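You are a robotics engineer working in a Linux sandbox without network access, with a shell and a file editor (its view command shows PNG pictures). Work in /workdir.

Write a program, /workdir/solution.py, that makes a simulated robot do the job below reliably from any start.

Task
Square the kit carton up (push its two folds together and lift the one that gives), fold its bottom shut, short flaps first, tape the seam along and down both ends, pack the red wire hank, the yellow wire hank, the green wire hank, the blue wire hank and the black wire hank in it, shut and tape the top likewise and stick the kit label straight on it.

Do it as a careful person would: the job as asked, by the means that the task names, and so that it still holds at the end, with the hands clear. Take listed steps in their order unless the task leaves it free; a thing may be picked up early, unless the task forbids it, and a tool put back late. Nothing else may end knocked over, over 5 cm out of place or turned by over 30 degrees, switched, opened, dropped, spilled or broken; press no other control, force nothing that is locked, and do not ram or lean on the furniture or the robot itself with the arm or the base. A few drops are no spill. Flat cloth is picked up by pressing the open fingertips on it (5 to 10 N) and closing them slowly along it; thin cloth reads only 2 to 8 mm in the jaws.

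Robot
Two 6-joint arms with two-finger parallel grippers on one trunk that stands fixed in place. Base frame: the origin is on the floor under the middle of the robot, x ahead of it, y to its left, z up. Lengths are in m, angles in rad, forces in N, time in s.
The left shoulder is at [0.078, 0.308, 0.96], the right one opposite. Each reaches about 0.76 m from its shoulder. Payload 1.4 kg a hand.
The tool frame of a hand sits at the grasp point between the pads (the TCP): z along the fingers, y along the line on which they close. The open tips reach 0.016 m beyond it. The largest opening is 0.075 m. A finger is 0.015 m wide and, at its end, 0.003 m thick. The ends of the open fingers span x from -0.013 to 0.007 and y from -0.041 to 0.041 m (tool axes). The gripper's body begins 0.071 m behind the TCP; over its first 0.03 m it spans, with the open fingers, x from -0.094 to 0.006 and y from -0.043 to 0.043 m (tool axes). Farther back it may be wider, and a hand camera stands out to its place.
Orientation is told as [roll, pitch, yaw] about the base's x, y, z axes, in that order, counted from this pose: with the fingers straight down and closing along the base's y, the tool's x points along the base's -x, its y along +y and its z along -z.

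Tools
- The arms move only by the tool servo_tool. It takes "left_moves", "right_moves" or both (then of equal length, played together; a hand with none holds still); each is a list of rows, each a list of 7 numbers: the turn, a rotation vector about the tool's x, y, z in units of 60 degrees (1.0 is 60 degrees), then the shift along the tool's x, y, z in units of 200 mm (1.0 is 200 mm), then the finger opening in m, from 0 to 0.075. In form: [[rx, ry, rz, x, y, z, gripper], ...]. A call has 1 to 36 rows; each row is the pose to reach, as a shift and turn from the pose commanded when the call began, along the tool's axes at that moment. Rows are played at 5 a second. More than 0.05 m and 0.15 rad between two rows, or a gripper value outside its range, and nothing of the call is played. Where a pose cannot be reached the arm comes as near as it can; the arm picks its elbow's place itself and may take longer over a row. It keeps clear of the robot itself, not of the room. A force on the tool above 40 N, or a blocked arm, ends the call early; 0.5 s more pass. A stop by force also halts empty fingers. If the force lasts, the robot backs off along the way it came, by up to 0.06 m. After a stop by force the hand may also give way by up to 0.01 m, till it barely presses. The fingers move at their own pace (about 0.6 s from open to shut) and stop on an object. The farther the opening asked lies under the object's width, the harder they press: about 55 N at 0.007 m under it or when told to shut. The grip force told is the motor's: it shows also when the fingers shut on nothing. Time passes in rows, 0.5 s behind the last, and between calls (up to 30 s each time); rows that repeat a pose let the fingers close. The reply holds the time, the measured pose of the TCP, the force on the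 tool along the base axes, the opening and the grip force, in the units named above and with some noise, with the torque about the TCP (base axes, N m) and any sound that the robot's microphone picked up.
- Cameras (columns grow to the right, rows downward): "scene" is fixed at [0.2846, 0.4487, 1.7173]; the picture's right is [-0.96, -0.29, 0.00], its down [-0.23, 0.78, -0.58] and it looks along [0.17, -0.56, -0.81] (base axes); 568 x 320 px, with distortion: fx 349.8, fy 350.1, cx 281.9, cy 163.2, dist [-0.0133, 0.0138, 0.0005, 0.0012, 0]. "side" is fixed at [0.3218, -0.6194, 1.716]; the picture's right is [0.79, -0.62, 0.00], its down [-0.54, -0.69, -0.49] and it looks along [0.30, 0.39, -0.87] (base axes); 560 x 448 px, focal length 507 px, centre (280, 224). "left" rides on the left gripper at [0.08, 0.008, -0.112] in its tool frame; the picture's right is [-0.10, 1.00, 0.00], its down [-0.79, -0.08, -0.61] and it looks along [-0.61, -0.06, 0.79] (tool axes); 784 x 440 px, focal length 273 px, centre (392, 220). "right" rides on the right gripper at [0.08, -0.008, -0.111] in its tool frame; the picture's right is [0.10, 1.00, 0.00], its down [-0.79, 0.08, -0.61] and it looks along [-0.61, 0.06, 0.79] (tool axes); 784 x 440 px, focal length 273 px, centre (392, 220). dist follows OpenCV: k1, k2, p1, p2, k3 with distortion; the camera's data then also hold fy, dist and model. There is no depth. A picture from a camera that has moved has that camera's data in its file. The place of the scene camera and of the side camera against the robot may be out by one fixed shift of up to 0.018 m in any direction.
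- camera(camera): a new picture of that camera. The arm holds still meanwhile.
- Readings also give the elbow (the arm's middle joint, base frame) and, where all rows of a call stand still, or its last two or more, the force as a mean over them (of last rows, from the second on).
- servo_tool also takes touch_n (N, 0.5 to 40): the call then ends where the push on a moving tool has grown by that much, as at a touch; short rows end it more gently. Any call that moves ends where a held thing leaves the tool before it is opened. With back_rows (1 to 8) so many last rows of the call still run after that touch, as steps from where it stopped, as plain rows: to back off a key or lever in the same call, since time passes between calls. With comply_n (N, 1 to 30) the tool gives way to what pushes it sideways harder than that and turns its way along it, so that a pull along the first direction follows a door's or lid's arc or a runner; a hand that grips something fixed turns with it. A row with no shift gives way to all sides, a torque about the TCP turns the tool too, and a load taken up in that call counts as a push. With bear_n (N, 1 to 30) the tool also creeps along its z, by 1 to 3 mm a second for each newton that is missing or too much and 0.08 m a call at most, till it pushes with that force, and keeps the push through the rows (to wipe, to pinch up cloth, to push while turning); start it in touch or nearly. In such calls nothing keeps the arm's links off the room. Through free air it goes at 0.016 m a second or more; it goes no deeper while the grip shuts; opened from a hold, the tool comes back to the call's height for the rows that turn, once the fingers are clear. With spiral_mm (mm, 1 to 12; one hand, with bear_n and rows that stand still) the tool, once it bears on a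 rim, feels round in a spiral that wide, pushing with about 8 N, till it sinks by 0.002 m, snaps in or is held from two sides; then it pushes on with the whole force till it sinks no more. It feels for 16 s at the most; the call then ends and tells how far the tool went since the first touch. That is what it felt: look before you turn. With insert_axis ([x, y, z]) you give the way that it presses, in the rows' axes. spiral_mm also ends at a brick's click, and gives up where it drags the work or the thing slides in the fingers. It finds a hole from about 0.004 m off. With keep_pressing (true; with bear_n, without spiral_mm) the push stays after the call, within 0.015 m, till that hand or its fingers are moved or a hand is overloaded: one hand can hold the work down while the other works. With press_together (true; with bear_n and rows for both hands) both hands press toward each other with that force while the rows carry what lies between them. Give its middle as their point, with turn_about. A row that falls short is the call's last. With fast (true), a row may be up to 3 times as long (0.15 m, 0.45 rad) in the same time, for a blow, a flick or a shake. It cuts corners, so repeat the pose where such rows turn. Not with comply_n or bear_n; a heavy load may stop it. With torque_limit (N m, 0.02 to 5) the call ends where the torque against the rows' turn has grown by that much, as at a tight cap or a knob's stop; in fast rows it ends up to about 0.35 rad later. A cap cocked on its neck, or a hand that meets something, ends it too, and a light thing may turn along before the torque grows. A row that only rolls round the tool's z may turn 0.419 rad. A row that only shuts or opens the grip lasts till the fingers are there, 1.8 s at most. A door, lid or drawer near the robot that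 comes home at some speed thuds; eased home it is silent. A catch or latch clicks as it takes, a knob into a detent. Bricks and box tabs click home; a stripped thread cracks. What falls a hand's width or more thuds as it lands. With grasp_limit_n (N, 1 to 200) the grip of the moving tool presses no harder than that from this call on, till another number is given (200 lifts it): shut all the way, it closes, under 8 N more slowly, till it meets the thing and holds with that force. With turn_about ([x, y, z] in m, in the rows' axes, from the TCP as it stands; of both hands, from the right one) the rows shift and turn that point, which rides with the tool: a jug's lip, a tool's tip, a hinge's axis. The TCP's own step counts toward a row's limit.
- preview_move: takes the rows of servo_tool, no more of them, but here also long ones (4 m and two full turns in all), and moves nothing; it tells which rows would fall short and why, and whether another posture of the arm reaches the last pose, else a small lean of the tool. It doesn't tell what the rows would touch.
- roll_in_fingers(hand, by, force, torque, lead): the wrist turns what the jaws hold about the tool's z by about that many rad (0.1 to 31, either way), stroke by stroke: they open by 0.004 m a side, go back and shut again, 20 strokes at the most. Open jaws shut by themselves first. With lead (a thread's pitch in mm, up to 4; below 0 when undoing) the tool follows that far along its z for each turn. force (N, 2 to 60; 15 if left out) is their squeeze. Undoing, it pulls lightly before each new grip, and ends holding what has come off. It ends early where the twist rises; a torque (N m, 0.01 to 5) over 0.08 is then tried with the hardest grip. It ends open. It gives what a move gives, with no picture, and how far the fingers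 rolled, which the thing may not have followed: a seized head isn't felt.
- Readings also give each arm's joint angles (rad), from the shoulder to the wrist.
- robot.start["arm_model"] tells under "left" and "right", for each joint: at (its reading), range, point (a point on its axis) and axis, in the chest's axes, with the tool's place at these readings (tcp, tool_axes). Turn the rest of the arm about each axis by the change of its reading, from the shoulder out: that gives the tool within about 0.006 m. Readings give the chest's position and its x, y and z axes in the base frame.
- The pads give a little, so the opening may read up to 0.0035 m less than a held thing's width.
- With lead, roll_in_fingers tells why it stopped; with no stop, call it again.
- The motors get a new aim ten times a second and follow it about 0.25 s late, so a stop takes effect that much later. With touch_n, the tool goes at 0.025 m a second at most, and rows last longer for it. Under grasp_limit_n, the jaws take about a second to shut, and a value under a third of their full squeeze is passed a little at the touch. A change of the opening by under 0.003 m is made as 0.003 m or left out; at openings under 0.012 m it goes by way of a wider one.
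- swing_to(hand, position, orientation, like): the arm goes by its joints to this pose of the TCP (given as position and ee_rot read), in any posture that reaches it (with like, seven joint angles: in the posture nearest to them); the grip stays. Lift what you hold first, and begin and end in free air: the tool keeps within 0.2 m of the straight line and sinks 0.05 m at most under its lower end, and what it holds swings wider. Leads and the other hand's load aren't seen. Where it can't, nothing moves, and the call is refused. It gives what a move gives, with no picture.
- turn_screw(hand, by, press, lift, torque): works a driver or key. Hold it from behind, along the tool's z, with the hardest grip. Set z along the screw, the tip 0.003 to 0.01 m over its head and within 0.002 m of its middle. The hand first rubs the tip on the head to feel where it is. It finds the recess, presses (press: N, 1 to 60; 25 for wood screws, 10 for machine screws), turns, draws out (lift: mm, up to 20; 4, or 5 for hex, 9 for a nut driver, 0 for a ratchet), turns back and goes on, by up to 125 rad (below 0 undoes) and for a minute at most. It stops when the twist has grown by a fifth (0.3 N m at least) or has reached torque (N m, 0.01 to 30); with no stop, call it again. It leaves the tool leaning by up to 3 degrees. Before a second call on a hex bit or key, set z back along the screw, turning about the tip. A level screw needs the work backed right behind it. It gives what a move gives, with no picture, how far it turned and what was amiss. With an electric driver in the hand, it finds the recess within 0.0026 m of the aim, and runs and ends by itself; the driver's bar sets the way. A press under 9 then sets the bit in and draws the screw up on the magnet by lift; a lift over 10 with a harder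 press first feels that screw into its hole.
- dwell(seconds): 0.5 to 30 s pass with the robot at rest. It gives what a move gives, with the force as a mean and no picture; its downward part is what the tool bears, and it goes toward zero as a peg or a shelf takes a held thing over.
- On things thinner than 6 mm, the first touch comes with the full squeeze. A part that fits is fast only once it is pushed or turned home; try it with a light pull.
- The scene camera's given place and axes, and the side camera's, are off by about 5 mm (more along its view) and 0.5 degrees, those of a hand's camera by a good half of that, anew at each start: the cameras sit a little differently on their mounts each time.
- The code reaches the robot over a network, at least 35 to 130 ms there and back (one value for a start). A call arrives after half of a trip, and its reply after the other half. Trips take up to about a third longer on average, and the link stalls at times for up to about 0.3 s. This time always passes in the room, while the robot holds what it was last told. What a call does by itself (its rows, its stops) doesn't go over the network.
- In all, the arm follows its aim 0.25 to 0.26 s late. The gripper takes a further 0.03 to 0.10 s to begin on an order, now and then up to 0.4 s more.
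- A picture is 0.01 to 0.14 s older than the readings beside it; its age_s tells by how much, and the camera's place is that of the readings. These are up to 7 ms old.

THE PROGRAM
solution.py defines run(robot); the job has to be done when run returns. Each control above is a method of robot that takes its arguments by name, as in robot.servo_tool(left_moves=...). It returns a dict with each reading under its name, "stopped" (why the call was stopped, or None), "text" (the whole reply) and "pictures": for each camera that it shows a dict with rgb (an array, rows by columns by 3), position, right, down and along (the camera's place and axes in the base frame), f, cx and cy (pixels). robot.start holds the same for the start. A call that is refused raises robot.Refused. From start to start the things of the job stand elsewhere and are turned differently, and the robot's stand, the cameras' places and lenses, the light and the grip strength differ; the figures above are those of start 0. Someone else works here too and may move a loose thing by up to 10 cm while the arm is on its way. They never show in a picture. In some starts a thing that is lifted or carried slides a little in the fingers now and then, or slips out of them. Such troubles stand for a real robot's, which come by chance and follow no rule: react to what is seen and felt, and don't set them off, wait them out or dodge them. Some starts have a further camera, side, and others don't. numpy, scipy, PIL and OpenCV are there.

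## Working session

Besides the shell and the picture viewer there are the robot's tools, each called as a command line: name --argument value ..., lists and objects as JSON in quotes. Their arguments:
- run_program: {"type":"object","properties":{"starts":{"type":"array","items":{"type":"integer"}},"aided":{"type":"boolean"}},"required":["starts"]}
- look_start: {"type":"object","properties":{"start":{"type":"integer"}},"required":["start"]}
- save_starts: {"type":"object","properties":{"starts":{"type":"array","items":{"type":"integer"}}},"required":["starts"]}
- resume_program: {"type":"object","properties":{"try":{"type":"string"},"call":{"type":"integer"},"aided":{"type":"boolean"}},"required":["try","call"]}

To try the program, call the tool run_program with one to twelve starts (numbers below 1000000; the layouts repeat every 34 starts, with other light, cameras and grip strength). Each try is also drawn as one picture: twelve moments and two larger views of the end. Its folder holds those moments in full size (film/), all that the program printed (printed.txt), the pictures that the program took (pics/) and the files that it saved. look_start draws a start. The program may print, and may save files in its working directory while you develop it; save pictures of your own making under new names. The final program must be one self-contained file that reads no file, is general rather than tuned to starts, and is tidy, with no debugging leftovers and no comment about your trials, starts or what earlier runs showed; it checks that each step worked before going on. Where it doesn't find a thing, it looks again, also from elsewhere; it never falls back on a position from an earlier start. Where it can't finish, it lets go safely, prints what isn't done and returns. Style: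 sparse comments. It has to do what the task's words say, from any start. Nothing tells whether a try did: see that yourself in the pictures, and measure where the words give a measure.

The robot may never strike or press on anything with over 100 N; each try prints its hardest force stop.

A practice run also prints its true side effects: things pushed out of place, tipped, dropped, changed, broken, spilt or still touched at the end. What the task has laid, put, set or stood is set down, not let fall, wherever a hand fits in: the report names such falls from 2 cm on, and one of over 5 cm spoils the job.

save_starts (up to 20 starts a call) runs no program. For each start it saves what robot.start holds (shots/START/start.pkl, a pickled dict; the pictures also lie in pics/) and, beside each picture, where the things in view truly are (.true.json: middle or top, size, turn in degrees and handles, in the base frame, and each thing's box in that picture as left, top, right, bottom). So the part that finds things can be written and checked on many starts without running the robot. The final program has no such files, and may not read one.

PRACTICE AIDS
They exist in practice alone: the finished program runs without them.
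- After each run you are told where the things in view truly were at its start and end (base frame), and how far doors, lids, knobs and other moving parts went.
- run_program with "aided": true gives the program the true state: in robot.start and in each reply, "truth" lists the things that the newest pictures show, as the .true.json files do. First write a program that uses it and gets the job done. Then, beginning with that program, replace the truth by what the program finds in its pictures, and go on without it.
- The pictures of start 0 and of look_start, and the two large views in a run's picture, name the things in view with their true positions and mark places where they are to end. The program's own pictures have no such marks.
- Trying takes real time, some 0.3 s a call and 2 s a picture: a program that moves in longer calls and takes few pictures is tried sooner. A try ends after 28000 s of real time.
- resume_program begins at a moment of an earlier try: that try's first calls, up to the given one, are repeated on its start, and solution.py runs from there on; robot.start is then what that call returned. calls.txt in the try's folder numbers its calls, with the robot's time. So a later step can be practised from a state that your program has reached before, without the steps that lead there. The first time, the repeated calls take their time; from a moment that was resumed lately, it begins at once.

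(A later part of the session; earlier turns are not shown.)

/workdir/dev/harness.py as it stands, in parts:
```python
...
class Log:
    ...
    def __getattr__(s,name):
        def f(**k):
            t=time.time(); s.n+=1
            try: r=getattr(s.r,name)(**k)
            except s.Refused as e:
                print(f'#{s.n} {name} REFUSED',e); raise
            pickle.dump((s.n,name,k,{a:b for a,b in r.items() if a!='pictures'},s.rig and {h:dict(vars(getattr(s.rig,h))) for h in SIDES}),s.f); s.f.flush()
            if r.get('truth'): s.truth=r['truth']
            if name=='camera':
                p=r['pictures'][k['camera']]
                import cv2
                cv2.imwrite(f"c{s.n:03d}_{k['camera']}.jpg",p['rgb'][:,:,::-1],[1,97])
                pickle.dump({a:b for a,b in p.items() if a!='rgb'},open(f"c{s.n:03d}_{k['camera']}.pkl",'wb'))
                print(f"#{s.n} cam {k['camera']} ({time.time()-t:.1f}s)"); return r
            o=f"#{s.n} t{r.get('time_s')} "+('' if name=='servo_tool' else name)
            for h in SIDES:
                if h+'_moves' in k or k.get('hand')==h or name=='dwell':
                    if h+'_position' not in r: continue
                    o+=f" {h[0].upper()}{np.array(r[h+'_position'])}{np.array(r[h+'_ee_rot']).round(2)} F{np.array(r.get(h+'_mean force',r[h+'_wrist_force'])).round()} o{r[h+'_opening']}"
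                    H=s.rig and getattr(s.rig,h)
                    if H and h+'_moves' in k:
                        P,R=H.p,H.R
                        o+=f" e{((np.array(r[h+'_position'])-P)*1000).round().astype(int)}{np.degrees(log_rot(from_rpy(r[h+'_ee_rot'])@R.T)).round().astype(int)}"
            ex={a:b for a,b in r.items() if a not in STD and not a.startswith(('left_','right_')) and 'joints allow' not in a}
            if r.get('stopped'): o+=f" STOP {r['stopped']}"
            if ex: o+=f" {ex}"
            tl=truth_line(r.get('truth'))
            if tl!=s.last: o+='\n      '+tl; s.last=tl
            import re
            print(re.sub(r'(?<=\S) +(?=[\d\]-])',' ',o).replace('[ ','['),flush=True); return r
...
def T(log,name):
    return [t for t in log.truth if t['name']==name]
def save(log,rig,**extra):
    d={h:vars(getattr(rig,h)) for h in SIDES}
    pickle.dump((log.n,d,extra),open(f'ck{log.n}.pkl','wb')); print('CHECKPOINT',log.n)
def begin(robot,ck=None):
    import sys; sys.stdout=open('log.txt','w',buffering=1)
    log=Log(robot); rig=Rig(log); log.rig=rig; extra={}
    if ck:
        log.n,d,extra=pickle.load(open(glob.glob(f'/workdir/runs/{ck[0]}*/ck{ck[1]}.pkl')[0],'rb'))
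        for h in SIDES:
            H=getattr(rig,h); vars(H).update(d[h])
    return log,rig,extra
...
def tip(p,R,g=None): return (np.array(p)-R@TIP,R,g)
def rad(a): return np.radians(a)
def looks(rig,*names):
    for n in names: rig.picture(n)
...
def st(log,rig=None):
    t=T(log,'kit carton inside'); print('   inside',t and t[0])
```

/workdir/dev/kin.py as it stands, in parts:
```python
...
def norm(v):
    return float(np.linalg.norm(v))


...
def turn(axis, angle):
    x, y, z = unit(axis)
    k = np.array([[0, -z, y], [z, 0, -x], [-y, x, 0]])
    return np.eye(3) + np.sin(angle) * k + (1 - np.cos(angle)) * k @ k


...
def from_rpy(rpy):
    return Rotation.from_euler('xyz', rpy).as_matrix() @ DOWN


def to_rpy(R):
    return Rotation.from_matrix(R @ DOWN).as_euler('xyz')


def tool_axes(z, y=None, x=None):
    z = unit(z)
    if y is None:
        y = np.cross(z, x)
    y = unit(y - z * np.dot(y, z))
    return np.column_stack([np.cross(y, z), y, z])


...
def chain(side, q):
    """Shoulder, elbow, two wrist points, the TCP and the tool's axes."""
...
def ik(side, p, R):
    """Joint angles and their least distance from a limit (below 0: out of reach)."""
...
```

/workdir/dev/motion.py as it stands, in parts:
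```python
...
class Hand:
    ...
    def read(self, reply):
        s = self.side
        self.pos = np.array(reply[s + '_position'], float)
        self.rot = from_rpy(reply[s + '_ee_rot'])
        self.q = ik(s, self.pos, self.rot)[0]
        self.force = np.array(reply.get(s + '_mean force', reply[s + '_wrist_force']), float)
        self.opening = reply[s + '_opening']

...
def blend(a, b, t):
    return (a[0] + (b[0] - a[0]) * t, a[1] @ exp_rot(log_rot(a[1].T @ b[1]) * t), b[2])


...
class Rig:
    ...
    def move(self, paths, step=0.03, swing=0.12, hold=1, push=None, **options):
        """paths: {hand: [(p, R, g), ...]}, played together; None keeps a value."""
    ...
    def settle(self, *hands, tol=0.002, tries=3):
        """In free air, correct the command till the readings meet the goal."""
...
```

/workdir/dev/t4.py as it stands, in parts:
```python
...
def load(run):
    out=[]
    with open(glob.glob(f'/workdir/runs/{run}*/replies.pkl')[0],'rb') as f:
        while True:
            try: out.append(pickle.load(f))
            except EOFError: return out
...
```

```bash
cd /workdir; cat runs/025_start20/log.txt; python dev/sheet.py 025 3 0.65
```

```text
#133 t218.5  R[0.476 -0.193 0.953][-0.01 -0.41 0.02] F[-11. -2. -4.] o0.0295 e[3 -2 -13][-1 1 1] {'stops so far': 2}
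      C[0.479, -0.046, 0.856] yaw-179.0 tilt90 FBF=1 KBF=-6 KTF=-0 LW=85 RW=85
#134 cam scene (1.5s)
   inside {'name': 'kit carton inside', 'top': [0.48, -0.117, 0.896], 'size': [0.188, 0.128], 'yaw': -179.0}
#135 t222.6  L[0.459 -0.032 1.001][-0.37 -0.45 0.15] F[-11. 10. -6.] o0.0499 e[-1 -2 2][-1 -1 0] R[0.365 -0.126 0.995][0. -0.14 0.03] F[9. 4. 2.] o0.0 e[6 1 -5][0 1 2] {'stops so far': 2}
      C[0.479, -0.046, 0.856] yaw-179.0 tilt90 FBF=1 KBF=-6 LW=85 RW=85
#136 t223.6  L[0.459 -0.03 0.999][-0.35 -0.44 0.15] F[-12. 10. -6.] o0.0499 e[-1 0 -1][0 0 0] {'stops so far': 2}
#137 t224.8  L[0.476 -0.043 0.945][-0.33 -0.42 0.15] F[-2. 0. 4.] o0.0499 e[-4 2 -5][1 1 0] {'stops so far': 2}
      C[0.479, -0.046, 0.856] yaw-179.0 tilt90 FBF=1 FTF=1 KBF=-6 LW=85 RW=85
#138 t226.5  L[0.479 -0.044 0.945][-0.33 -0.43 0.15] F[-1. 1. 3.] o0.0025 e[-1 1 -4][1 1 0] {'stops so far': 2}
      C[0.482, -0.055, 0.857] yaw-178.0 tilt82 FBF=-7 FTF=1 KBF=-6 LW=83 RW=83
#139 cam scene (1.4s)
#140 cam left (1.6s)
   inside {'name': 'kit carton inside', 'top': [0.483, -0.12, 0.906], 'size': [0.188, 0.128], 'yaw': -178.0}
CHECKPOINT 140
#141 t228.2  R[0.348 -0.128 0.989][0.04 -0.18 0.02] F[3. -0. 20.] o0.0 e[-2 -1 32][2 -2 2] {'stops so far': 2}
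      C[0.481, -0.057, 0.857] yaw-178.0 tilt84 FBF=-9 FTF=2 KBF=-6 LW=78 RBF=-6 RW=78
#142 t229.2  R[0.332 -0.145 0.941][-0.08 -0.05 0.01] F[1. -3. 6.] o0.0 e[-19 -18 -16][-5 5 0] {'stops so far': 2}
      C[0.483, -0.05, 0.856] yaw-177.0 tilt82 FBF=-7 FTF=4 KBF=-6 LW=108 RBF=-63 RW=108
#143 t230.2  R[0.333 -0.141 0.942][-0.08 -0.06 0. ] F[-0. -4. 1.] o0.0 e[-17 -14 -15][-4 5 0] {'stops so far': 2}
      C[0.483, -0.048, 0.855] yaw-178.0 tilt81 FBF=-6 FTF=4 KBF=-6 LW=109 RBF=-64 RW=109
#144 t231.2  R[0.343 -0.131 0.96 ][-0.01 -0.13 -0. ] F[-1. -3. 1.] o0.0 e[-7 -4 3][-1 1 0] {'stops so far': 2}
      C[0.483, -0.048, 0.855] yaw-178.0 tilt81 FBF=-5 FTF=4 KBF=-6 LW=108 RBF=-45 RW=108
#145 t232.9  R[0.373 -0.128 0.965][0. -0.14 -0.01] F[-10. -6. -0.] o0.0 e[-51 -1 44][0 0 0] {'right hand out of reach, approached as far as the arm can': 'row 5 (row 5: the arm would meet the other arm; short by 0.009 m and 0.0 rad)', 'stops so far': 2}
      C[0.483, -0.047, 0.855] yaw-178.0 tilt81 FBF=-5 FTF=4 KBF=-6 LW=123 RBF=-37 RW=123
#146 t233.7  R[0.374 -0.128 0.965][0. -0.14 -0. ] F[-12. -7. -0.] o0.0 e[-11 -1 3][0 0 0] {'right hand out of reach, approached as far as the arm can': 'row 1 (row 1: the arm would meet the other arm; short by 0.021 m and 0.017 rad)', 'stops so far': 2}
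#147 t234.6  R[0.374 -0.128 0.965][0. -0.14 -0. ] F[-10. -6. 1.] o0.0 e[-48 -1 70][0 0 0] {'right hand out of reach, approached as far as the arm can': 'row 1 (row 1: the arm would meet the other arm; short by 0.021 m and 0.017 rad)', 'stops so far': 2}
#148 t235.4  R[0.374 -0.128 0.965][0. -0.14 -0. ] F[-10. -6. -0.] o0.0 e[-34 -1 14][0 0 0] {'right hand out of reach, approached as far as the arm can': 'row 1 (row 1: the arm would meet the other arm; short by 0.024 m and 0.017 rad)', 'stops so far': 2}
#149 t236.2  R[0.374 -0.127 0.965][0. -0.14 -0. ] F[-10. -6. 0.] o0.0 e[-32 0 92][0 0 0] {'right hand out of reach, approached as far as the arm can': 'row 1 (row 1: the arm would meet the other arm; short by 0.023 m and 0.017 rad)', 'stops so far': 2}
#150 t237.1  R[0.374 -0.127 0.965][0. -0.14 -0. ] F[-10. -6. 2.] o0.0 e[-48 0 36][0 0 0] {'right hand out of reach, approached as far as the arm can': 'row 1 (row 1: the arm would meet the other arm; short by 0.024 m and 0.017 rad)', 'stops so far': 2}
#151 t237.9  R[0.374 -0.127 0.965][0. -0.14 -0. ] F[-11. -6. 1.] o0.0 e[0 0 -25][0 0 0] {'right hand out of reach, approached as far as the arm can': 'row 1 (row 1: the arm would meet the other arm; short by 0.023 m and 0.017 rad)', 'stops so far': 2}
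#152 cam right (1.4s)
#153 cam scene (1.2s)
#154 t239.0  R[0.374 -0.127 0.965][0. -0.14 -0. ] F[-10. -6. 0.] o0.0 e[-219 0 12][0 27 0] {'right hand out of reach, approached as far as the arm can': 'row 1 (row 1: the arm would meet the other arm; short by 0.038 m and 0.087 rad)', 'stops so far': 2}
      C[0.483, -0.046, 0.855] yaw-178.0 tilt81 FBF=-5 FTF=4 KBF=-6 LW=123 RBF=-37 RW=123
#155 t239.8  R[0.374 -0.127 0.965][0. -0.14 -0. ] F[-10. -5. 0.] o0.0 e[-148 0 45][0 9 0] {'right hand out of reach, approached as far as the arm can': 'row 1 (row 1: the arm would meet the other arm; short by 0.026 m and 0.052 rad)', 'stops so far': 2}
#156 t240.7  R[0.374 -0.127 0.965][0. -0.14 -0. ] F[-9. -6. 1.] o0.0 e[-185 0 6][0 23 0] {'right hand out of reach, approached as far as the arm can': 'row 1 (row 1: the arm would meet the other arm; short by 0.025 m and 0.035 rad)', 'stops so far': 2}
#157 t241.5  R[0.374 -0.127 0.965][0. -0.14 -0. ] F[-10. -5. 2.] o0.0 e[-151 0 71][0 9 0] {'right hand out of reach, approached as far as the arm can': 'row 1 (row 1: the arm would meet the other arm; short by 0.026 m and 0.052 rad)', 'stops so far': 2}
#158 t242.4  R[0.374 -0.127 0.965][0. -0.14 -0. ] F[-10. -5. 1.] o0.0 e[-163 0 16][0 18 0] {'right hand out of reach, approached as far as the arm can': 'row 1 (row 1: the arm would meet the other arm; short by 0.025 m and 0.035 rad)', 'stops so far': 2}
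#159 t243.2  R[0.374 -0.127 0.965][0. -0.14 -0. ] F[-9. -5. 2.] o0.0 e[-166 0 93][0 9 0] {'right hand out of reach, approached as far as the arm can': 'row 1 (row 1: the arm would meet the other arm; short by 0.025 m and 0.035 rad)', 'stops so far': 2}
#160 t244.1  R[0.374 -0.127 0.965][0.01 -0.14 -0. ] F[-9. -4. 0.] o0.0 e[-150 0 37][0 11 0] {'right hand out of reach, approached as far as the arm can': 'row 1 (row 1: the arm would meet the other arm; short by 0.026 m and 0.035 rad)', 'stops so far': 2}
      C[0.483, -0.046, 0.855] yaw-178.0 tilt81 FBF=-4 FTF=4 KBF=-6 LW=123 RBF=-37 RW=123
#161 t244.9  R[0.374 -0.127 0.965][0.01 -0.14 -0. ] F[-8. -5. 1.] o0.0 e[0 0 -25][0 0 0] {'right hand out of reach, approached as far as the arm can': 'row 1 (row 1: the arm would meet the other arm; short by 0.023 m and 0.017 rad)', 'stops so far': 2}
#162 cam right (1.5s)
#163 cam scene (1.5s)
CHECKPOINT 163
/workdir/runs/025_start20 9
```

View /workdir/out/a.png

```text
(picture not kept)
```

```bash
cd /workdir; cat > dev/geo.py <<'E'
"""Development only: rough shapes for clearance checks and drawings."""
from harness import *
from scipy.spatial import cKDTree
import cv2
def boxpts(lo,hi,d=0.008):
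    g=[np.linspace(a,b,max(2,int((b-a)/d)+2)) for a,b in zip(lo,hi)]
    P=np.stack(np.meshgrid(*g,indexing='ij'),-1).reshape(-1,3)
    return P[((np.abs(P-lo)<1e-9)|(np.abs(P-hi)<1e-9)).any(1)]
def cyl(a,b,r,d=0.01):
    a,b=np.array(a,float),np.array(b,float); R=tool_axes(b-a,y=vec(.3,.5,.81))
    ang=np.linspace(0,6.283,max(6,int(6.283*r/d)),endpoint=False)
    ring=(R[:,:2]@np.array([np.cos(ang),np.sin(ang)])).T
    return np.vstack([a+(b-a)*t+r*ring for t in np.linspace(0,1,int(norm(b-a)/d)+2)]+[e+r*k*ring for e in(a,b) for k in(.1,.55)])
def fingers(g):
    out=[]
    for z in np.linspace(0.016,-0.071,12):
        k=(0.016-z)/0.087; th=0.003+0.025*k; xl=-0.011-0.07*k
        for s in(-1,1):
            for x in np.linspace(xl,0.006,int((0.006-xl)/0.008)+2):
                out+=[(x,s*g/2,z),(x,s*min(g/2+th,max(0.043,g/2+0.003)),z)]
    return np.array(out)
BODY=np.vstack([boxpts(vec(-.094,-.045,-.10),vec(.006,.045,-.071)),cyl((-.044,0,-.1),(-.044,0,-.195),.031),
   boxpts(vec(.065,-.022,-.14),vec(.105,.022,-.10)),cyl((-.02,0,-.15),(.07,0,-.135),.01)])
def hand_pts(side,p,R,g=0,arm=True,finger=True):
    P=[p+BODY@R.T]+([p+fingers(g or 0)@R.T] if finger else [])
    if arm:
        q,m=ik(side,p,R); pts,_=chain(side,q); ax=(R@turn(Z,-q[5]))[:,0]
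        P+=[cyl(pts[3]-0.035*ax,pts[3]+0.05*ax,.031,.015),cyl(pts[3],pts[2],.032,.015),cyl(pts[2],pts[1],.032,.02),cyl(pts[1],pts[0],.035,.02)]
    return np.vstack(P)
def gap(A,B): return float(cKDTree(A).query(B)[0].min())
def quad(a,u,v,d=0.008):
    return np.array([a+u*i+v*j for i in np.linspace(0,1,int(norm(u)/d)+2) for j in np.linspace(0,1,int(norm(v)/d)+2)])
def carton_pts(c,s,short=(0,0),long=(0,0),depth=0.16,up=Z,walls=True):
    w=np.cross(up,s); P=[]
    for e,a,b in zip((-1,1),short,long):
        if walls: P+=[quad(c+e*.1*s-.07*w,.14*w,-depth*up),quad(c+e*.07*w-.1*s,.2*s,-depth*up)]
        if a is not None: P.append(quad(c+e*.1*s-.068*w,.136*w,.07*(up*np.cos(rad(a))-e*s*np.sin(rad(a)))))
        if b is not None: P.append(quad(c+e*.07*w-.098*s,.196*s,.07*(up*np.cos(rad(b))-e*w*np.sin(rad(b)))))
    return np.vstack(P)
def draw(rows,c,s=X,size=380,span=0.62,name='/workdir/out/g.png'):
    """rows: list of lists of point sets; three views each"""
    w=np.cross(Z,s); cols=[(60,120,190),(220,80,0),(0,0,220),(0,150,0),(120,120,120),(200,0,200)]; out=[]
    for sets in rows:
        ims=[]
        for a,b in((-Y,X),(s,Z),(-w,Z)):
            im=np.full((size,size,3),255,'u1')
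            for P,col in zip(sets,cols):
                uv=np.c_[(P-c)@a,-(P-c)@b]/span*size+size/2
                for x,y in uv.astype(int): cv2.circle(im,(x,y),1,col,-1)
            if b is Z: yy=int((c[2]-TABLE)/span*size+size/2); cv2.line(im,(0,yy),(size,yy),(0,0,0))
            cv2.rectangle(im,(0,0),(size-1,size-1),(0,0,0)); ims.append(im)
        out.append(np.vstack(ims))
    cv2.imwrite(name,np.hstack(out))
def az(a): return vec(np.cos(rad(a)),np.sin(rad(a)),0)
E
cat > dev/t7.py <<'E'
from geo import *
# the stop seen in run 025
print('stop gap',gap(hand_pts('left',vec(.479,-.044,.945),from_rpy([-.33,-.43,.15])),hand_pts('right',vec(.374,-.127,.965),from_rpy([0,-.14,0]))))
import glob,json
for n in range(34):
    seen={}
    for f in glob.glob(f'/workdir/shots/{n}/pics/*.true.json'):
        d=json.load(open(f)); d=d if isinstance(d,list) else d.get('things',d)
        for t in d:
            p=t.get('centre') or t.get('top'); seen[(t['name'],tuple(p))]=t
    g=lambda nm:[(round(k[1][0],2),round(k[1][1],2)) for k in seen if nm(k[0])]
    yaw=[t['yaw'] for k,t in seen.items() if k[0]=='kit carton']
    print(n,g(lambda s:s=='kit carton'),yaw,'gun',g(lambda s:'gun' in s),'lab',g(lambda s:'label' in s),'H',sorted(g(lambda s:'hank' in s),key=lambda p:p[1])[:3])
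E
cd dev; python t7.py | tr -d ' ' 
```

```text
stopgap0.02075213716357188
0[(0.49,-0.3)][-66.0]gun[]lab[(0.63,-0.06)]H[(0.43,-0.08),(0.44,0.03),(0.51,0.04)]
1[][]gun[]lab[(0.56,0.17),(0.6,0.17)]H[(0.47,0.08),(0.46,0.17),(0.36,0.21)]
2[(0.49,-0.21)][-104.0]gun[]lab[(0.62,0.12)]H[(0.39,0.0),(0.51,0.06),(0.41,0.1)]
3[(0.48,-0.28)][-57.0]gun[]lab[(0.63,-0.01)]H[(0.4,-0.07),(0.51,0.01),(0.43,0.11)]
4[(0.46,-0.29)][-45.0]gun[]lab[(0.62,-0.01)]H[(0.41,-0.08),(0.5,-0.07),(0.39,0.09)]
5[(0.47,-0.22)][4.0]gun[]lab[(0.59,0.06)]H[(0.33,-0.07),(0.5,-0.0),(0.38,0.08)]
6[(0.51,-0.18)][-99.0]gun[]lab[(0.63,0.03)]H[(0.35,-0.07),(0.51,0.02),(0.42,0.11)]
7[(0.43,-0.15)][-88.0]gun[]lab[(0.54,0.24)]H[(0.39,0.05),(0.63,0.07),(0.52,0.11)]
8[(0.4,-0.23)][-93.0]gun[]lab[(0.58,0.04)]H[(0.34,-0.07),(0.48,-0.03),(0.33,0.05)]
9[(0.48,-0.11)][-86.0]gun[]lab[(0.6,0.1)]H[(0.39,0.04),(0.38,0.14),(0.49,0.18)]
10[(0.33,-0.25)][-5.0]gun[]lab[(0.51,-0.07)]H[(0.42,-0.06),(0.32,-0.03),(0.52,0.05)]
11[(0.34,-0.17)][-100.0]gun[]lab[(0.54,0.05)]H[(0.34,-0.01),(0.36,0.13),(0.52,0.21)]
12[(0.43,-0.2)][-101.0]gun[]lab[(0.52,0.2)]H[(0.39,-0.02),(0.24,0.02),(0.37,0.14)]
13[(0.47,-0.21)][-104.0]gun[]lab[(0.65,0.02)]H[(0.66,-0.11),(0.5,-0.02),(0.4,0.01)]
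14[(0.45,-0.36)][-129.0]gun[]lab[(0.59,0.06)]H[(0.45,-0.12),(0.3,-0.01),(0.48,0.03)]
15[(0.4,-0.18)][-90.0]gun[]lab[(0.51,0.07)]H[(0.26,-0.04),(0.47,-0.04),(0.29,0.06)]
16[(0.45,-0.21)][-86.0]gun[]lab[(0.6,0.03)]H[(0.46,-0.04),(0.49,0.07),(0.47,0.17)]
17[(0.5,-0.24)][-96.0]gun[]lab[(0.7,0.05)]H[(0.41,-0.08),(0.51,-0.04),(0.41,0.02)]
18[(0.5,-0.29)][-101.0]gun[]lab[(0.64,-0.14)]H[(0.5,-0.13),(0.43,-0.03),(0.4,0.08)]
19[(0.48,-0.23)][-76.0]gun[]lab[(0.6,0.13)]H[(0.4,-0.03),(0.55,-0.01),(0.4,0.08)]
20[(0.5,-0.13)][-83.0]gun[]lab[(0.6,0.13)]H[(0.65,-0.03),(0.3,-0.01),(0.44,0.1)]
21[(0.35,-0.11)][-88.0]gun[]lab[(0.59,0.21)]H[(0.32,0.05),(0.49,0.13),(0.37,0.21)]
22[(0.55,-0.16)][-120.0]gun[]lab[(0.72,0.1)]H[(0.72,-0.04),(0.46,0.11),(0.56,0.13)]
23[(0.42,-0.23)][-88.0]gun[]lab[(0.57,0.07),(0.61,0.07)]H[(0.6,-0.13),(0.28,-0.06),(0.36,-0.04)]
24[(0.53,-0.19)][-78.0]gun[]lab[(0.63,0.01)]H[(0.37,-0.06),(0.53,0.02),(0.38,0.07)]
25[(0.44,-0.19)][-7.0]gun[]lab[(0.6,0.27),(0.64,0.25)]H[(0.42,0.12),(0.53,0.12),(0.37,0.2)]
26[(0.43,-0.23)][-80.0]gun[]lab[(0.52,0.06)]H[(0.32,-0.05),(0.43,-0.04),(0.4,0.07)]
27[(0.43,-0.15)][-98.0]gun[]lab[(0.54,0.09)]H[(0.3,0.01),(0.41,0.05),(0.28,0.08)]
28[(0.45,-0.17)][-100.0]gun[]lab[(0.58,0.1)]H[(0.48,-0.0),(0.4,0.03),(0.31,0.1)]
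29[(0.5,-0.18)][-101.0]gun[]lab[(0.6,0.15)]H[(0.39,-0.01),(0.65,-0.01),(0.51,-0.0)]
30[(0.42,-0.08)][-59.0]gun[]lab[(0.55,0.11)]H[(0.27,0.07),(0.35,0.15),(0.38,0.24)]
31[(0.49,-0.11)][-115.0]gun[]lab[(0.54,0.09)]H[(0.3,-0.03),(0.44,0.12),(0.33,0.14)]
32[(0.41,-0.31)][-88.0]gun[]lab[(0.58,-0.04)]H[(0.41,-0.15),(0.31,-0.08),(0.42,-0.02)]
33[(0.34,-0.1)][-79.0]gun[]lab[(0.48,0.2),(0.52,0.19)]H[(0.53,0.04),(0.31,0.08),(0.3,0.19)]
```

```bash
cd /workdir; cat > dev/t7.py <<'E'
import glob,json,collections
cnt=collections.Counter()
for n in range(34):
    seen={}
    for f in glob.glob(f'/workdir/shots/{n}/pics/*.true.json'):
        d=json.load(open(f)); d=d if isinstance(d,list) else d.get('things',d)
        for t in d:
            p=t.get('centre') or t.get('top'); seen[(t['name'],tuple(p))]=t
    for k in seen: cnt[k[0]]+=1
    print(n,[(k[0],k[1][:2],t.get('yaw')) for k,t in seen.items() if not k[0].startswith(('kit carton','wire','kit label'))], [(k[0],k[1],t.get('size')) for k,t in seen.items() if n in(1,23) and 'label' in k[0]])
print(cnt)
E
cd dev; python t7.py | tr -d ' ' | cut -c1-330; cat ls.py | head -30
```

```text
0[('tote',(0.568,0.547),-90.0)][]
1[('labelfeeder',(0.599,0.173),-90.0)][('kitlabel',(0.561,0.173,0.815),[0.056,0.09,0.0]),('labelfeeder',(0.599,0.173,0.777),[0.12,0.118,0.075])]
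2[][]
3[][]
4[('tote',(0.518,0.597),-90.0)][]
5[('tote',(0.468,0.647),-90.0)][]
6[('tote',(0.518,0.647),-90.0)][]
7[][]
8[][]
9[][]
10[][]
11[][]
12[][]
13[('tote',(0.518,0.597),-90.0)][]
14[('tote',(0.468,0.597),-90.0)][]
15[][]
16[('tote',(0.518,0.647),-90.0)][]
17[('tote',(0.568,0.597),-90.0)][]
18[('tote',(0.518,0.547),-90.0)][]
19[('tote',(0.518,0.647),-90.0)][]
20[][]
21[][]
22[('tote',(0.568,0.697),-90.0)][]
23[('labelfeeder',(0.607,0.068),-96.0)][('kitlabel',(0.569,0.071,0.815),[0.056,0.09,0.0]),('labelfeeder',(0.607,0.068,0.777),[0.12,0.118,0.075])]
24[('tote',(0.518,0.697),-90.0)][]
25[('labelfeeder',(0.635,0.252),-115.0)][]
26[('tote',(0.418,0.597),-90.0)][]
27[][]
28[('tote',(0.468,0.647),-90.0)][]
29[][]
30[][]
31[][]
32[][]
33[('labelfeeder',(0.518,0.188),-114.0)][]
Counter({'wirehank':170,'kitcartoninside':34,'kitlabel':34,'kitcartonleftbottomflap':34,'kitcartonfrontbottomflap':34,'kitcartonbackwall':34,'kitcarton':33,'kitcartonleftwall':33,'kitcartonbackbottomflap':32,'kitcartonlefttopflap':29,'kitcartonfronttopflap':25,'tote':14,'kitcartonbacktopflap':14,'kitcartonrightbottomflap':12,'ki
import json,glob,pickle,sys
for s in range(34):
    T={}
    for f in glob.glob(f'shots/{s}/pics/*.true.json'):
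        for t in json.load(open(f))['things']:
            T[(t['name'],tuple(t.get('centre',t.get('top'))))]=t
    st=pickle.load(open(f'shots/{s}/start.pkl','rb'))
    print('==',s,[(c,p['rgb'].shape[:2],p['position'].round(2).tolist()) for c,p in st['pictures'].items() if c in('scene','side')],st['left_position'],st['right_position'])
    for k,t in T.items():
        if 'flap' in k[0] or 'wall' in k[0]: continue
        print('   ',t['name'],k[1],t.get('size'),t.get('yaw'),t.get('foot_top_z'))
```

```bash
cd /workdir; cat > dev/t8.py <<'E'
from geo import *
from scipy.optimize import minimize
import sys
c=vec(0.45,-0.10,0.8975); A=float(sys.argv[1]); s=az(A); w=np.cross(Z,s)
def ori(k): return tool_axes(vec(k[0],k[1],-1),x=-az(k[2]*100))
def arc(H,inn,a,r=0.052): return H+r*(Z*np.cos(rad(a))+inn*np.sin(rad(a)))+0.006*(-inn*np.cos(rad(a))+Z*np.sin(rad(a)))
def score(x,kind,a,show=False):
    P={};sc=[];ms=[]
    for side,k in(('left',x[:3]),('right',x[3:])):
        inn=(-s if side=='left' else s) if kind=='short' else (-w if side=='left' else w)
        H=c-inn*(0.1 if kind=='short' else 0.07)
        p,R,_=tip(arc(H,inn,a),ori(k))
        ms.append(ik(side,p,R)[1]); P[side]=hand_pts(side,p,R)
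        far=P[side][np.linalg.norm(P[side]-(p+R@TIP),axis=1)>0.05]
        C=carton_pts(c,s,short=(a,a) if kind=='short' else (90,90),long=(0,0) if kind=='short' else (a,a),depth=0.02)
        sc.append(gap(C,far))
    g=gap(P['left'],P['right'])
    if show: print(kind,a,np.round(x,2),'reach',np.round(ms,2),'carton',np.round(sc,3),'hands',round(g,3)); return [carton_pts(c,s,short=(a,a) if kind=='short' else (90,90),long=(0,0) if kind=='short' else (a,a)),P['left'],P['right']]
    v=np.array([ms[0]/0.2,ms[1]/0.2,sc[0]/0.015,sc[1]/0.015,(g-0.02)/0.025])
    return np.exp(-3*v).sum()+0.002*np.sum((x-x0)**2)
rows=[]
for kind,angs in(('short',(-20,45,90,135)),('long',(-20,45,88))):
    x=x0=vec(0.25,-0.4,-0.35,0.3,0.2,0.2)
    for a in angs:
        x=minimize(score,x,args=(kind,a),method='Nelder-Mead',options=dict(maxfev=200,initial_simplex=np.vstack([x,x+0.15*np.eye(6)]))).x
        r=score(x,kind,a,True)
        if a>=88 or a<0: rows.append(r)
draw(rows,c,s,size=300)
E
cd dev; time python t8.py 40
```

```text
short -20 [ 0.69 -0.42 -0.66  0.32  0.28  0.48] reach [0.36 0.69] carton [0.022 0.03 ] hands 0.094
short 45 [ 0.49 -0.7  -0.48  0.55  0.57  0.45] reach [0.4  0.98] carton [0.024 0.045] hands 0.085
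short 90 [ 0.33 -0.52 -0.52  0.8   0.65  0.36] reach [0.25 0.77] carton [0.017 0.026] hands 0.057
short 135 [ 0.26 -0.44 -0.5   0.78  0.65  0.53] reach [0.16 0.62] carton [0.01  0.004] hands 0.075
long -20 [ 0.68 -0.71 -0.46  0.4   0.02  0.57] reach [1.19 0.52] carton [0.033 0.029] hands 0.087
long 45 [ 0.59 -0.87 -0.1   0.21  0.54  0.37] reach [1.05 0.55] carton [0.043 0.036] hands 0.067
long 88 [ 0.85 -1.06  0.28 -0.03  0.9   0.5 ] reach [0.74 0.49] carton [0.022 0.03 ] hands 0.032
real	0m36.762s
user	0m36.719s
sys	0m0.147s
```

View /workdir/out/g.png

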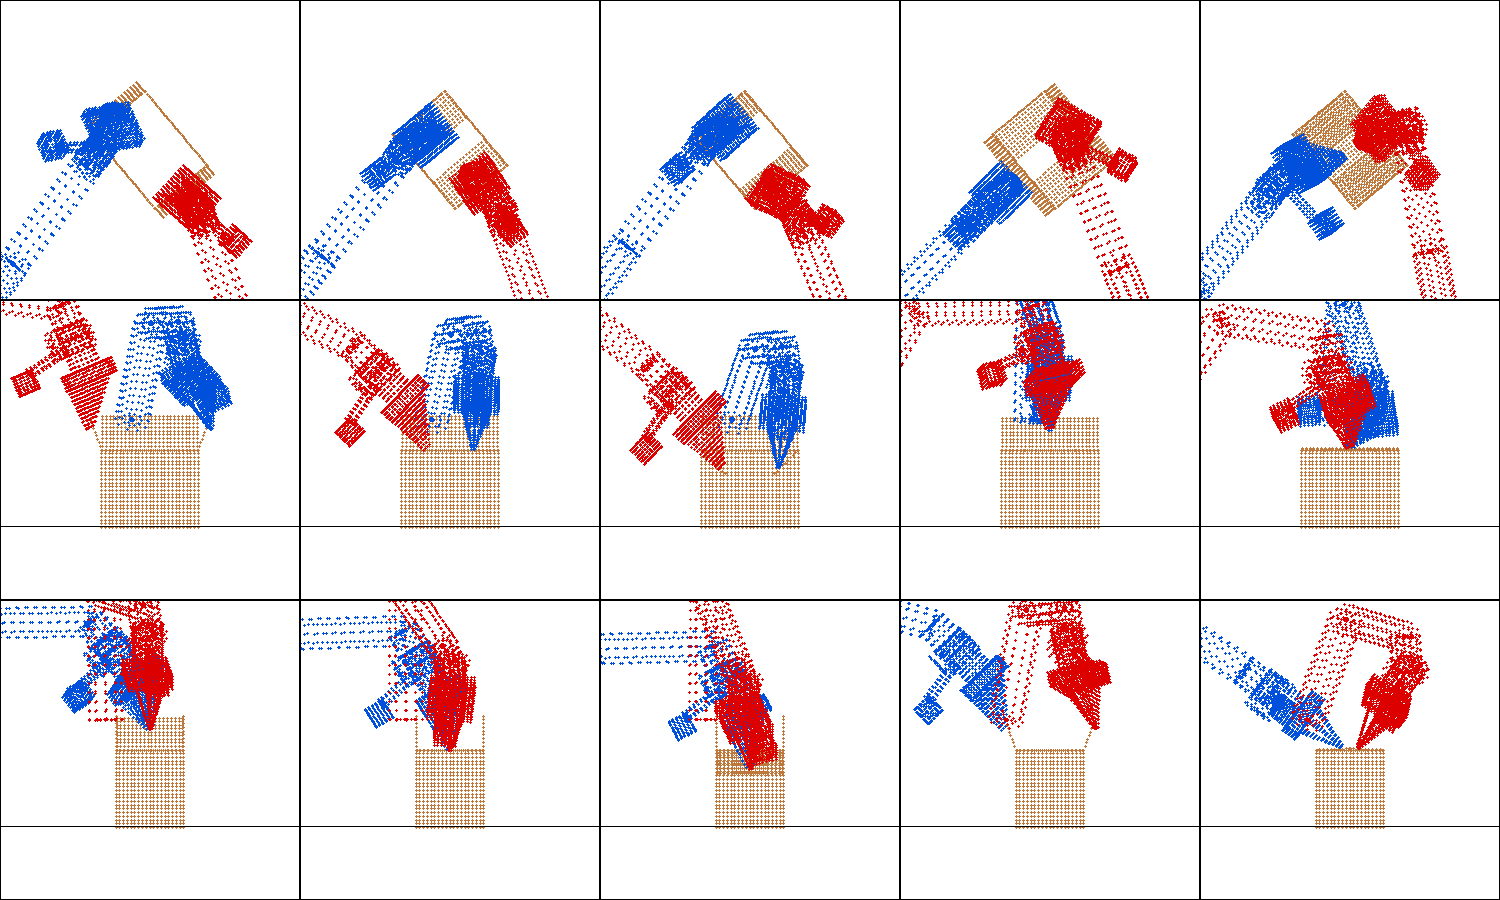

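```bash
cd /workdir; cat >> dev/harness.py <<'E'
def az(a): return vec(np.cos(rad(a)),np.sin(rad(a)),0)
def ori(kx,ky,yaw): return tool_axes(vec(kx,ky,-1),x=-az(yaw))
def inside(log,z=0.8975):
    t=T(log,'kit carton inside')[0]; s=az(t['yaw']); s=s if s[0]>0 else -s
    return vec(*t['top'][:2],z),s,np.cross(Z,s)
def arc(H,inn,a,r=0.052): return H+r*(Z*np.cos(rad(a))+inn*np.sin(rad(a)))+0.006*(-inn*np.cos(rad(a))+Z*np.sin(rad(a)))
def mix(a,keys,vals): return [np.interp(a,keys,v) for v in zip(*vals)]
E
cat > solution.py <<'E'
import sys; sys.path.insert(0,'/workdir/dev')
from harness import *
def run(robot):
    log,rig,_=begin(robot,('023',132)); R=rig.right; L=rig.left
    c,s,w=inside(log); c2=vec(0.45,-0.10,c[2]); Q=turn(Z,rad(40))
    p=c2+Q@(R.p-c)+vec(-0.008,-0.006,0.006)
    rig.move({R:[(R.p+0.03*Z,None,None),(p+0.03*Z,Q@R.R,None),(p,None,None)]})
    rig.move({R:[(None,None,0.03)]},hold=2)
    rig.move({R:[(R.p+0.06*Z,None,None)]})
    looks(rig,'scene'); st(log); c,s,w=inside(log)
    def both(a,out=0,up=0):
        return {L:tip(arc(c+0.1*s,-s,a)+out*s+up*Z,ori(*mix(a,[0,135],[(.55,-.5,-50),(.3,-.45,-50)])),0),
                R:tip(arc(c-0.1*s,s,a)-out*s+up*Z,ori(*mix(a,[0,90,135],[(.35,.3,40),(.45,.38,40),(.25,.2,40)])),0)}
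    def path(poses): return {h:[p[h] for p in poses] for h in (L,R)}
    rig.move(path([both(-15,0.015,0.06),both(-15,0.015)])); rig.settle(L,R)
    looks(rig,'scene','left','right'); save(log,rig)
    a0=-15
    for top in (45,90,120,145):
        rig.move(path([both(a) for a in np.linspace(a0,top,7)]),step=0.015); a0=top
        if top>45:
            looks(rig,'scene'); a0=top-65
            rig.move(path([both(a) for a in np.linspace(top,a0,7)]),step=0.015)
    rig.move(path([both(a0,0,0.1)]))
    looks(rig,'scene','left','right')
    save(log,rig)
E
```

```text
(no output)
```

resume_program --try "runs/023_start20" --call 132 --aided true

```text
start 20: the program crashed; ended at 223 s after 4 calls; force stops 0; side effects: none; picture: runs/026_start20/film.png
truly, at the start (base frame, m): kit carton middle [0.497, -0.132, 0.742], turned -83.0 degrees; wire hank middle [0.654, -0.028, 0.753], turned -131.0 degrees; kit carton inside top [0.458, -0.137, 0.813], turned -83.0 degrees; wire hank middle [0.385, 0.316, 0.753], turned -86.0 degrees; wire hank middle [0.45, 0.219, 0.753], turned 1.0 degrees; wire hank middle [0.305, -0.012, 0.753], turned -104.0 degrees; wire hank middle [0.444, 0.095, 0.753], turned 32.0 degrees; kit label middle [0.598, 0.134, 0.815], turned -96.0 degrees; kit carton left bottom flap middle [0.416, -0.112, 0.748], turned to 0.0 degrees (shut 90.0, open 0.0); kit carton front bottom flap middle [0.416, -0.142, 0.742], turned to 0.0 degrees (shut 90.0, open 0.0); kit carton back bottom flap middle [0.434, -0.281, 0.751], turned to 0.0 degrees (shut 90.0, open 0.0); kit carton left wall middle [0.493, -0.102, 0.748], turned to 2.0 degrees (shut 90.0, open 0.0); kit carton right bottom flap middle [0.442, -0.31, 0.744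], turned to -0.0 degrees (shut 90.0, open 0.0); kit carton back wall middle [0.515, -0.27, 0.751], turned to 178.0 degrees (shut 90.0, open 0.0); kit carton right wall middle [0.518, -0.3, 0.744], turned to 2.0 degrees (shut 90.0, open 0.0); kit carton left top flap middle [0.57, -0.092, 0.748], turned to 0.0 degrees (shut 90.0, open 0.0)
truly, at the end (base frame, m): kit carton middle [0.411, -0.045, 0.856], turned -139.0 degrees; wire hank middle [0.666, -0.028, 0.753], turned -138.0 degrees; kit carton inside top [0.458, -0.099, 0.896], turned -139.0 degrees; wire hank middle [0.385, 0.316, 0.753], turned -86.0 degrees; wire hank middle [0.45, 0.219, 0.753], turned 1.0 degrees; wire hank middle [0.259, -0.021, 0.753], turned -88.0 degrees; wire hank middle [0.444, 0.095, 0.753], turned 32.0 degrees; kit label middle [0.598, 0.134, 0.815], turned -96.0 degrees; kit carton back bottom flap middle [0.478, -0.176, 0.938], turned to -5.4 degrees (shut 90.0, open 0.0); kit carton right bottom flap middle [0.366, -0.175, 0.934], turned to -0.0 degrees (shut 90.0, open 0.0); kit carton back wall middle [0.476, -0.173, 0.856], turned to 104.2 degrees (shut 90.0, open 0.0); kit carton left bottom flap middle [0.521, -0.043, 0.934], turned to 0.0 degrees (shut 90.0, open 0.0); kit carton front bottom flap middle [0.412, -0.045, 0.938], turned to 0.8 degrees (shut 90.0, open 0.0); kit carton right wall middle [0.366, -0.175, 0.856], turned to 75.8 degrees (shut 90.0, open 0.0); kit carton left wall middle [0.521, -0.043, 0.856], turned to 75.8 degrees (shut 90.0, open 0.0); kit carton back top flap middle [0.476, -0.173, 0.775], turned to -0.4 degrees (shut 90.0, open 0.0)
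truly, parts that move: kit carton left bottom flap turns from 90 (shut) to 0 (open) degrees: 0 at the start, 0 to 0 on the way, 0 at the end; kit carton front bottom flap turns from 90 (shut) to 0 (open) degrees: 0 at the start, 0 to 0.8 on the way, 0.8 at the end; kit carton back bottom flap turns from 90 (shut) to 0 (open) degrees: 0 at the start, -5.4 to 0 on the way, -5.4 at the end; kit carton left wall turns from 90 (shut) to 0 (open) degrees: 2 at the start, 2 to 85.1 on the way, 75.8 at the end; kit carton right bottom flap turns from 90 (shut) to 0 (open) degrees: -0 at the start, -0 to -0 on the way, -0 at the end; kit carton back wall turns from 90 (shut) to 0 (open) degrees: 178 at the start, 94.9 to 178 on the way, 104.2 at the end; kit carton right wall turns from 90 (shut) to 0 (open) degrees: 2 at the start, 2 to 85.1 on the way, 75.8 at the end; kit carton left top flap turns from 90 (shut) to 0 (open) degrees: 0 at the start, 0 to 0 on the way, 0 at the end
Traceback (most recent call last):
  File "solution.py", line 15, in run
    rig.move(path([both(-15,0.015,0.06),both(-15,0.015)])); rig.settle(L,R)
    ~~~~~~~~^^^^^^^^^^^^^^^^^^^^^^^^^^^^^^^^^^^^^^^^^^^^^^
  File "/workdir/dev/motion.py", line 117, in move
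    raise Failed(f'the {h.side} hand cannot reach {poses[h][worst + 1][0].round(3)} {v[worst][0].round(2)}')
motion.Failed: the left hand cannot reach [ 0.551 -0.003  1.017] [-0.54  1.02  0.24  1.25  0.12  0.32]
```

```bash
cd /workdir; sed -i "s/'joints allow' not in a}/'joints allow' not in a and a!='stops so far'}/" dev/harness.py; cat runs/026_start20/log.txt | sed "s/{'stops so far': 2}//"; python dev/sheet.py 026 3 0.65
```

```text
#133 t219.9  R[0.482 -0.172 0.967][0. -0.47 0.71] F[8. 2. 10.] o0.0025 e[12 3 6][2 -1 1] 
      C[0.414, -0.045, 0.861] yaw-140.0 tilt91 FBF=1 KBF=-0 KTF=-0 LW=76 RW=76
#134 t221.8  R[0.482 -0.172 0.967][0. -0.48 0.71] F[1. 0. 1.] o0.0295 e[12 3 6][2 -2 1] 
      C[0.411, -0.045, 0.856] yaw-139.0 tilt90 FBF=1 KBF=-5 LW=76 RW=76
#135 t223.0  R[0.479 -0.174 1.013][0.02 -0.44 0.71] F[-11. -2. -6.] o0.0295 e[9 1 -8][1 0 1] 
#136 cam scene (1.0s)
   inside {'name': 'kit carton inside', 'top': [0.458, -0.099, 0.896], 'size': [0.188, 0.128], 'yaw': -139.0}
/workdir/runs/026_start20 3
```

View /workdir/out/a.png

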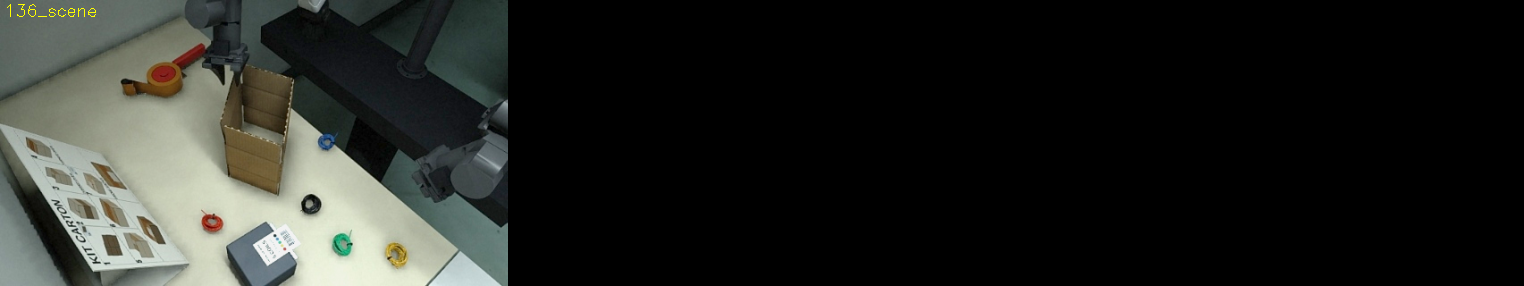

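```bash
cd /workdir; cat > dev/dry.py <<'E'
"""dry.py RUN CALL : plays solution.py on an ideal robot from that moment; tells reach and clearance."""
import sys,os,glob,pickle,runpy,builtins
sys.path.insert(0,'/workdir/dev')
from geo import *
import motion,harness
def replies(run):
    f=open(glob.glob(f'/workdir/runs/{run}*')[0]+'/replies.pkl','rb')
    while True:
        try: yield pickle.load(f)
        except EOFError: return
rs=[r for r in replies(sys.argv[1]) if r[0]<=int(sys.argv[2])]
state={}
for r in rs: state.update({k:v for k,v in r[3].items() if v is not None and 'mean' not in k and 'reach' not in k})
out=sys.stdout; rig0=[None]; poses=[]
class Fake:
    class Refused(Exception): pass
    start=dict(state,stopped=None,text='')
    def __getattr__(s,name):
        def f(**k):
            r=dict(s.start)
            if name=='camera': r['pictures']={k['camera']:{'rgb':np.zeros((8,8,3),'u1')}}; return r
            for h in(rig0[0].left,rig0[0].right) if rig0[0] else ():
                r[h.side+'_position']=h.p.tolist(); r[h.side+'_ee_rot']=to_rpy(h.R).tolist()
            return r
        return f
old=motion.Rig.move
def move(self,paths,**k):
    rig0[0]=self; cur={h:(h.p,h.R,h.g) for h in(self.left,self.right)}; worst=9; wm={}
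    for i in range(max(map(len,paths.values()))):
        nxt={h:tuple(o if n is None else n for o,n in zip(cur[h],paths[h][i])) if h in paths and i<len(paths[h]) else cur[h] for h in cur}
        for t in(.33,.66,1):
            b={h:motion.blend(cur[h],nxt[h],t) for h in cur}
            worst=min(worst,gap(*[hand_pts(h.side,*b[h]) for h in cur]))
            for h in paths: wm[h.side[0]]=min(wm.get(h.side[0],9),round(ik(h.side,*b[h][:2])[1],2))
        cur=nxt
    poses.append({h.side:cur[h] for h in cur})
    import traceback; ln=[f.lineno for f in traceback.extract_stack() if 'solution' in f.filename]
    if worst<0.035 or min(wm.values())<0.1: print(len(poses)-1,'line',ln,'gap',round(worst,3),{a:float(b) for a,b in wm.items()},file=out)
    return old(self,paths,**k)
motion.Rig.move=move
os.makedirs('/tmp/dry',exist_ok=True); os.chdir('/tmp/dry')
try: runpy.run_path('/workdir/solution.py')['run'](Fake()); print('dry run ok',file=out)
finally: pickle.dump(poses,open('/tmp/dry/poses.pkl','wb'))
E
python - <<'E'
s=open('/workdir/solution.py').read()
s=s.replace("ori(*mix(a,[0,135],[(.55,-.5,-50),(.3,-.45,-50)]))","ori(*mix(a-up*500,[-45,0,135],[(.85,-.6,-50),(.6,-.5,-50),(.33,-.45,-50)]))")
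s=s.replace("rig.move(path([both(a0,0,0.1)]))","rig.move(path([both(0,0,0.05)]))")
open('/workdir/solution.py','w').write(s)
E
python dev/dry.py 026 136
```

```text
5 line [19] gap 0.014 {'l': 0.24, 'r': 0.81}
6 line [22] gap 0.014 {'l': 0.24, 'r': 0.75}
7 line [19] gap 0.009 {'l': 0.24, 'r': 0.75}
8 line [22] gap 0.008 {'l': 0.24, 'r': 0.85}
9 line [19] gap 0.009 {'l': 0.23, 'r': 0.85}
10 line [22] gap 0.008 {'l': 0.22, 'r': 0.85}
dry run ok
```

```bash
cd /workdir; python - <<'E'
s=open('/workdir/solution.py').read()
s=s.replace("[0,90,135],[(.35,.3,40),(.45,.38,40),(.25,.2,40)]","[0,70,100,145],[(.35,.3,40),(.7,.6,40),(.7,.6,40),(.4,.35,40)]")
s=s.replace("[-45,0,135],[(.85,-.6,-50),(.6,-.5,-50),(.33,-.45,-50)]","[-45,0,70,145],[(.85,-.6,-50),(.6,-.5,-50),(.38,-.66,-50),(.28,-.48,-50)]")
open('/workdir/solution.py','w').write(s)
E
python dev/dry.py 026 136
```

```text
dry run ok
```

resume_program --try "runs/023_start20" --call 132 --aided true

```text
start 20: the program ran to its end; ended at 249 s after 25 calls; force stops 0; side effects: kit carton right bottom is still touched; kit carton front bottom is still touched; picture: runs/027_start20/film.png
truly, at the start (base frame, m): kit carton middle [0.497, -0.132, 0.742], turned -83.0 degrees; wire hank middle [0.654, -0.028, 0.753], turned -131.0 degrees; kit carton inside top [0.458, -0.137, 0.813], turned -83.0 degrees; wire hank middle [0.385, 0.316, 0.753], turned -86.0 degrees; wire hank middle [0.45, 0.219, 0.753], turned 1.0 degrees; wire hank middle [0.305, -0.012, 0.753], turned -104.0 degrees; wire hank middle [0.444, 0.095, 0.753], turned 32.0 degrees; kit label middle [0.598, 0.134, 0.815], turned -96.0 degrees; kit carton left bottom flap middle [0.416, -0.112, 0.748], turned to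 0.0 degrees (shut 90.0, open 0.0); kit carton front bottom flap middle [0.416, -0.142, 0.742], turned to 0.0 degrees (shut 90.0, open 0.0); kit carton back bottom flap middle [0.434, -0.281, 0.751], turned to 0.0 degrees (shut 90.0, open 0.0); kit carton left wall middle [0.493, -0.102, 0.748], turned to 2.0 degrees (shut 90.0, open 0.0); kit carton right bottom flap middle [0.442, -0.31, 0.744], turned to -0.0 degrees (shut 90.0, open 0.0); kit carton back wall middle [0.515, -0.27, 0.751], turned to 178.0 degrees (shut 90.0, open 0.0); kit carton right wall middle [0.518, -0.3, 0.744], turned to 2.0 degrees (shut 90.0, open 0.0); kit carton left top flap middle [0.57, -0.092, 0.748], turned to 0.0 degrees (shut 90.0, open 0.0)
truly, at the end (base frame, m): kit carton middle [0.394, -0.109, 0.911], turned -125.0 degrees; wire hank middle [0.666, -0.028, 0.753], turned -138.0 degrees; kit carton inside top [0.463, -0.148, 0.933], turned -125.0 degrees; wire hank middle [0.385, 0.316, 0.753], turned -86.0 degrees; wire hank middle [0.45, 0.219, 0.753], turned 1.0 degrees; wire hank middle [0.259, -0.021, 0.753], turned -88.0 degrees; wire hank middle [0.444, 0.095, 0.753], turned 32.0 degrees; kit label middle [0.598, 0.134, 0.815], turned -96.0 degrees; kit carton right bottom flap middle [0.396, -0.241, 1.014], turned to 12.5 degrees (shut 90.0, open 0.0); kit carton left bottom flap middle [0.496, -0.091, 0.951], turned to 11.6 degrees (shut 90.0, open 0.0); kit carton right wall middle [0.361, -0.254, 0.947], turned to 55.2 degrees (shut 90.0, open 0.0); kit carton front bottom flap middle [0.415, -0.091, 0.986], turned to -18.9 degrees (shut 90.0, open 0.0); kit carton back bottom flap middle [0.474, -0.236, 0.987], turned to -8.4 degrees (shut 90.0, open 0.0);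 kit carton back wall middle [0.441, -0.245, 0.914], turned to 124.8 degrees (shut 90.0, open 0.0); kit carton left wall middle [0.474, -0.1, 0.878], turned to 55.2 degrees (shut 90.0, open 0.0); kit carton right top flap middle [0.332, -0.265, 0.876], turned to -1.4 degrees (shut 90.0, open 0.0)
truly, parts that move: kit carton left bottom flap turns from 90 (shut) to 0 (open) degrees: 0 at the start, 0 to 26.8 on the way, 11.6 at the end; kit carton front bottom flap turns from 90 (shut) to 0 (open) degrees: 0 at the start, -20.3 to 0.8 on the way, -18.9 at the end; kit carton back bottom flap turns from 90 (shut) to 0 (open) degrees: 0 at the start, -14.4 to 0 on the way, -8.4 at the end; kit carton left wall turns from 90 (shut) to 0 (open) degrees: 2 at the start, 2 to 85.1 on the way, 55.2 at the end; kit carton right bottom flap turns from 90 (shut) to 0 (open) degrees: -0 at the start, -0 to 16.8 on the way, 12.5 at the end; kit carton back wall turns from 90 (shut) to 0 (open) degrees: 178 at the start, 94.9 to 178 on the way, 124.8 at the end; kit carton right wall turns from 90 (shut) to 0 (open) degrees: 2 at the start, 2 to 85.1 on the way, 55.2 at the end; kit carton left top flap turns from 90 (shut) to 0 (open) degrees: 0 at the start, 0 to 4.6 on the way, 1.7 at the end
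```

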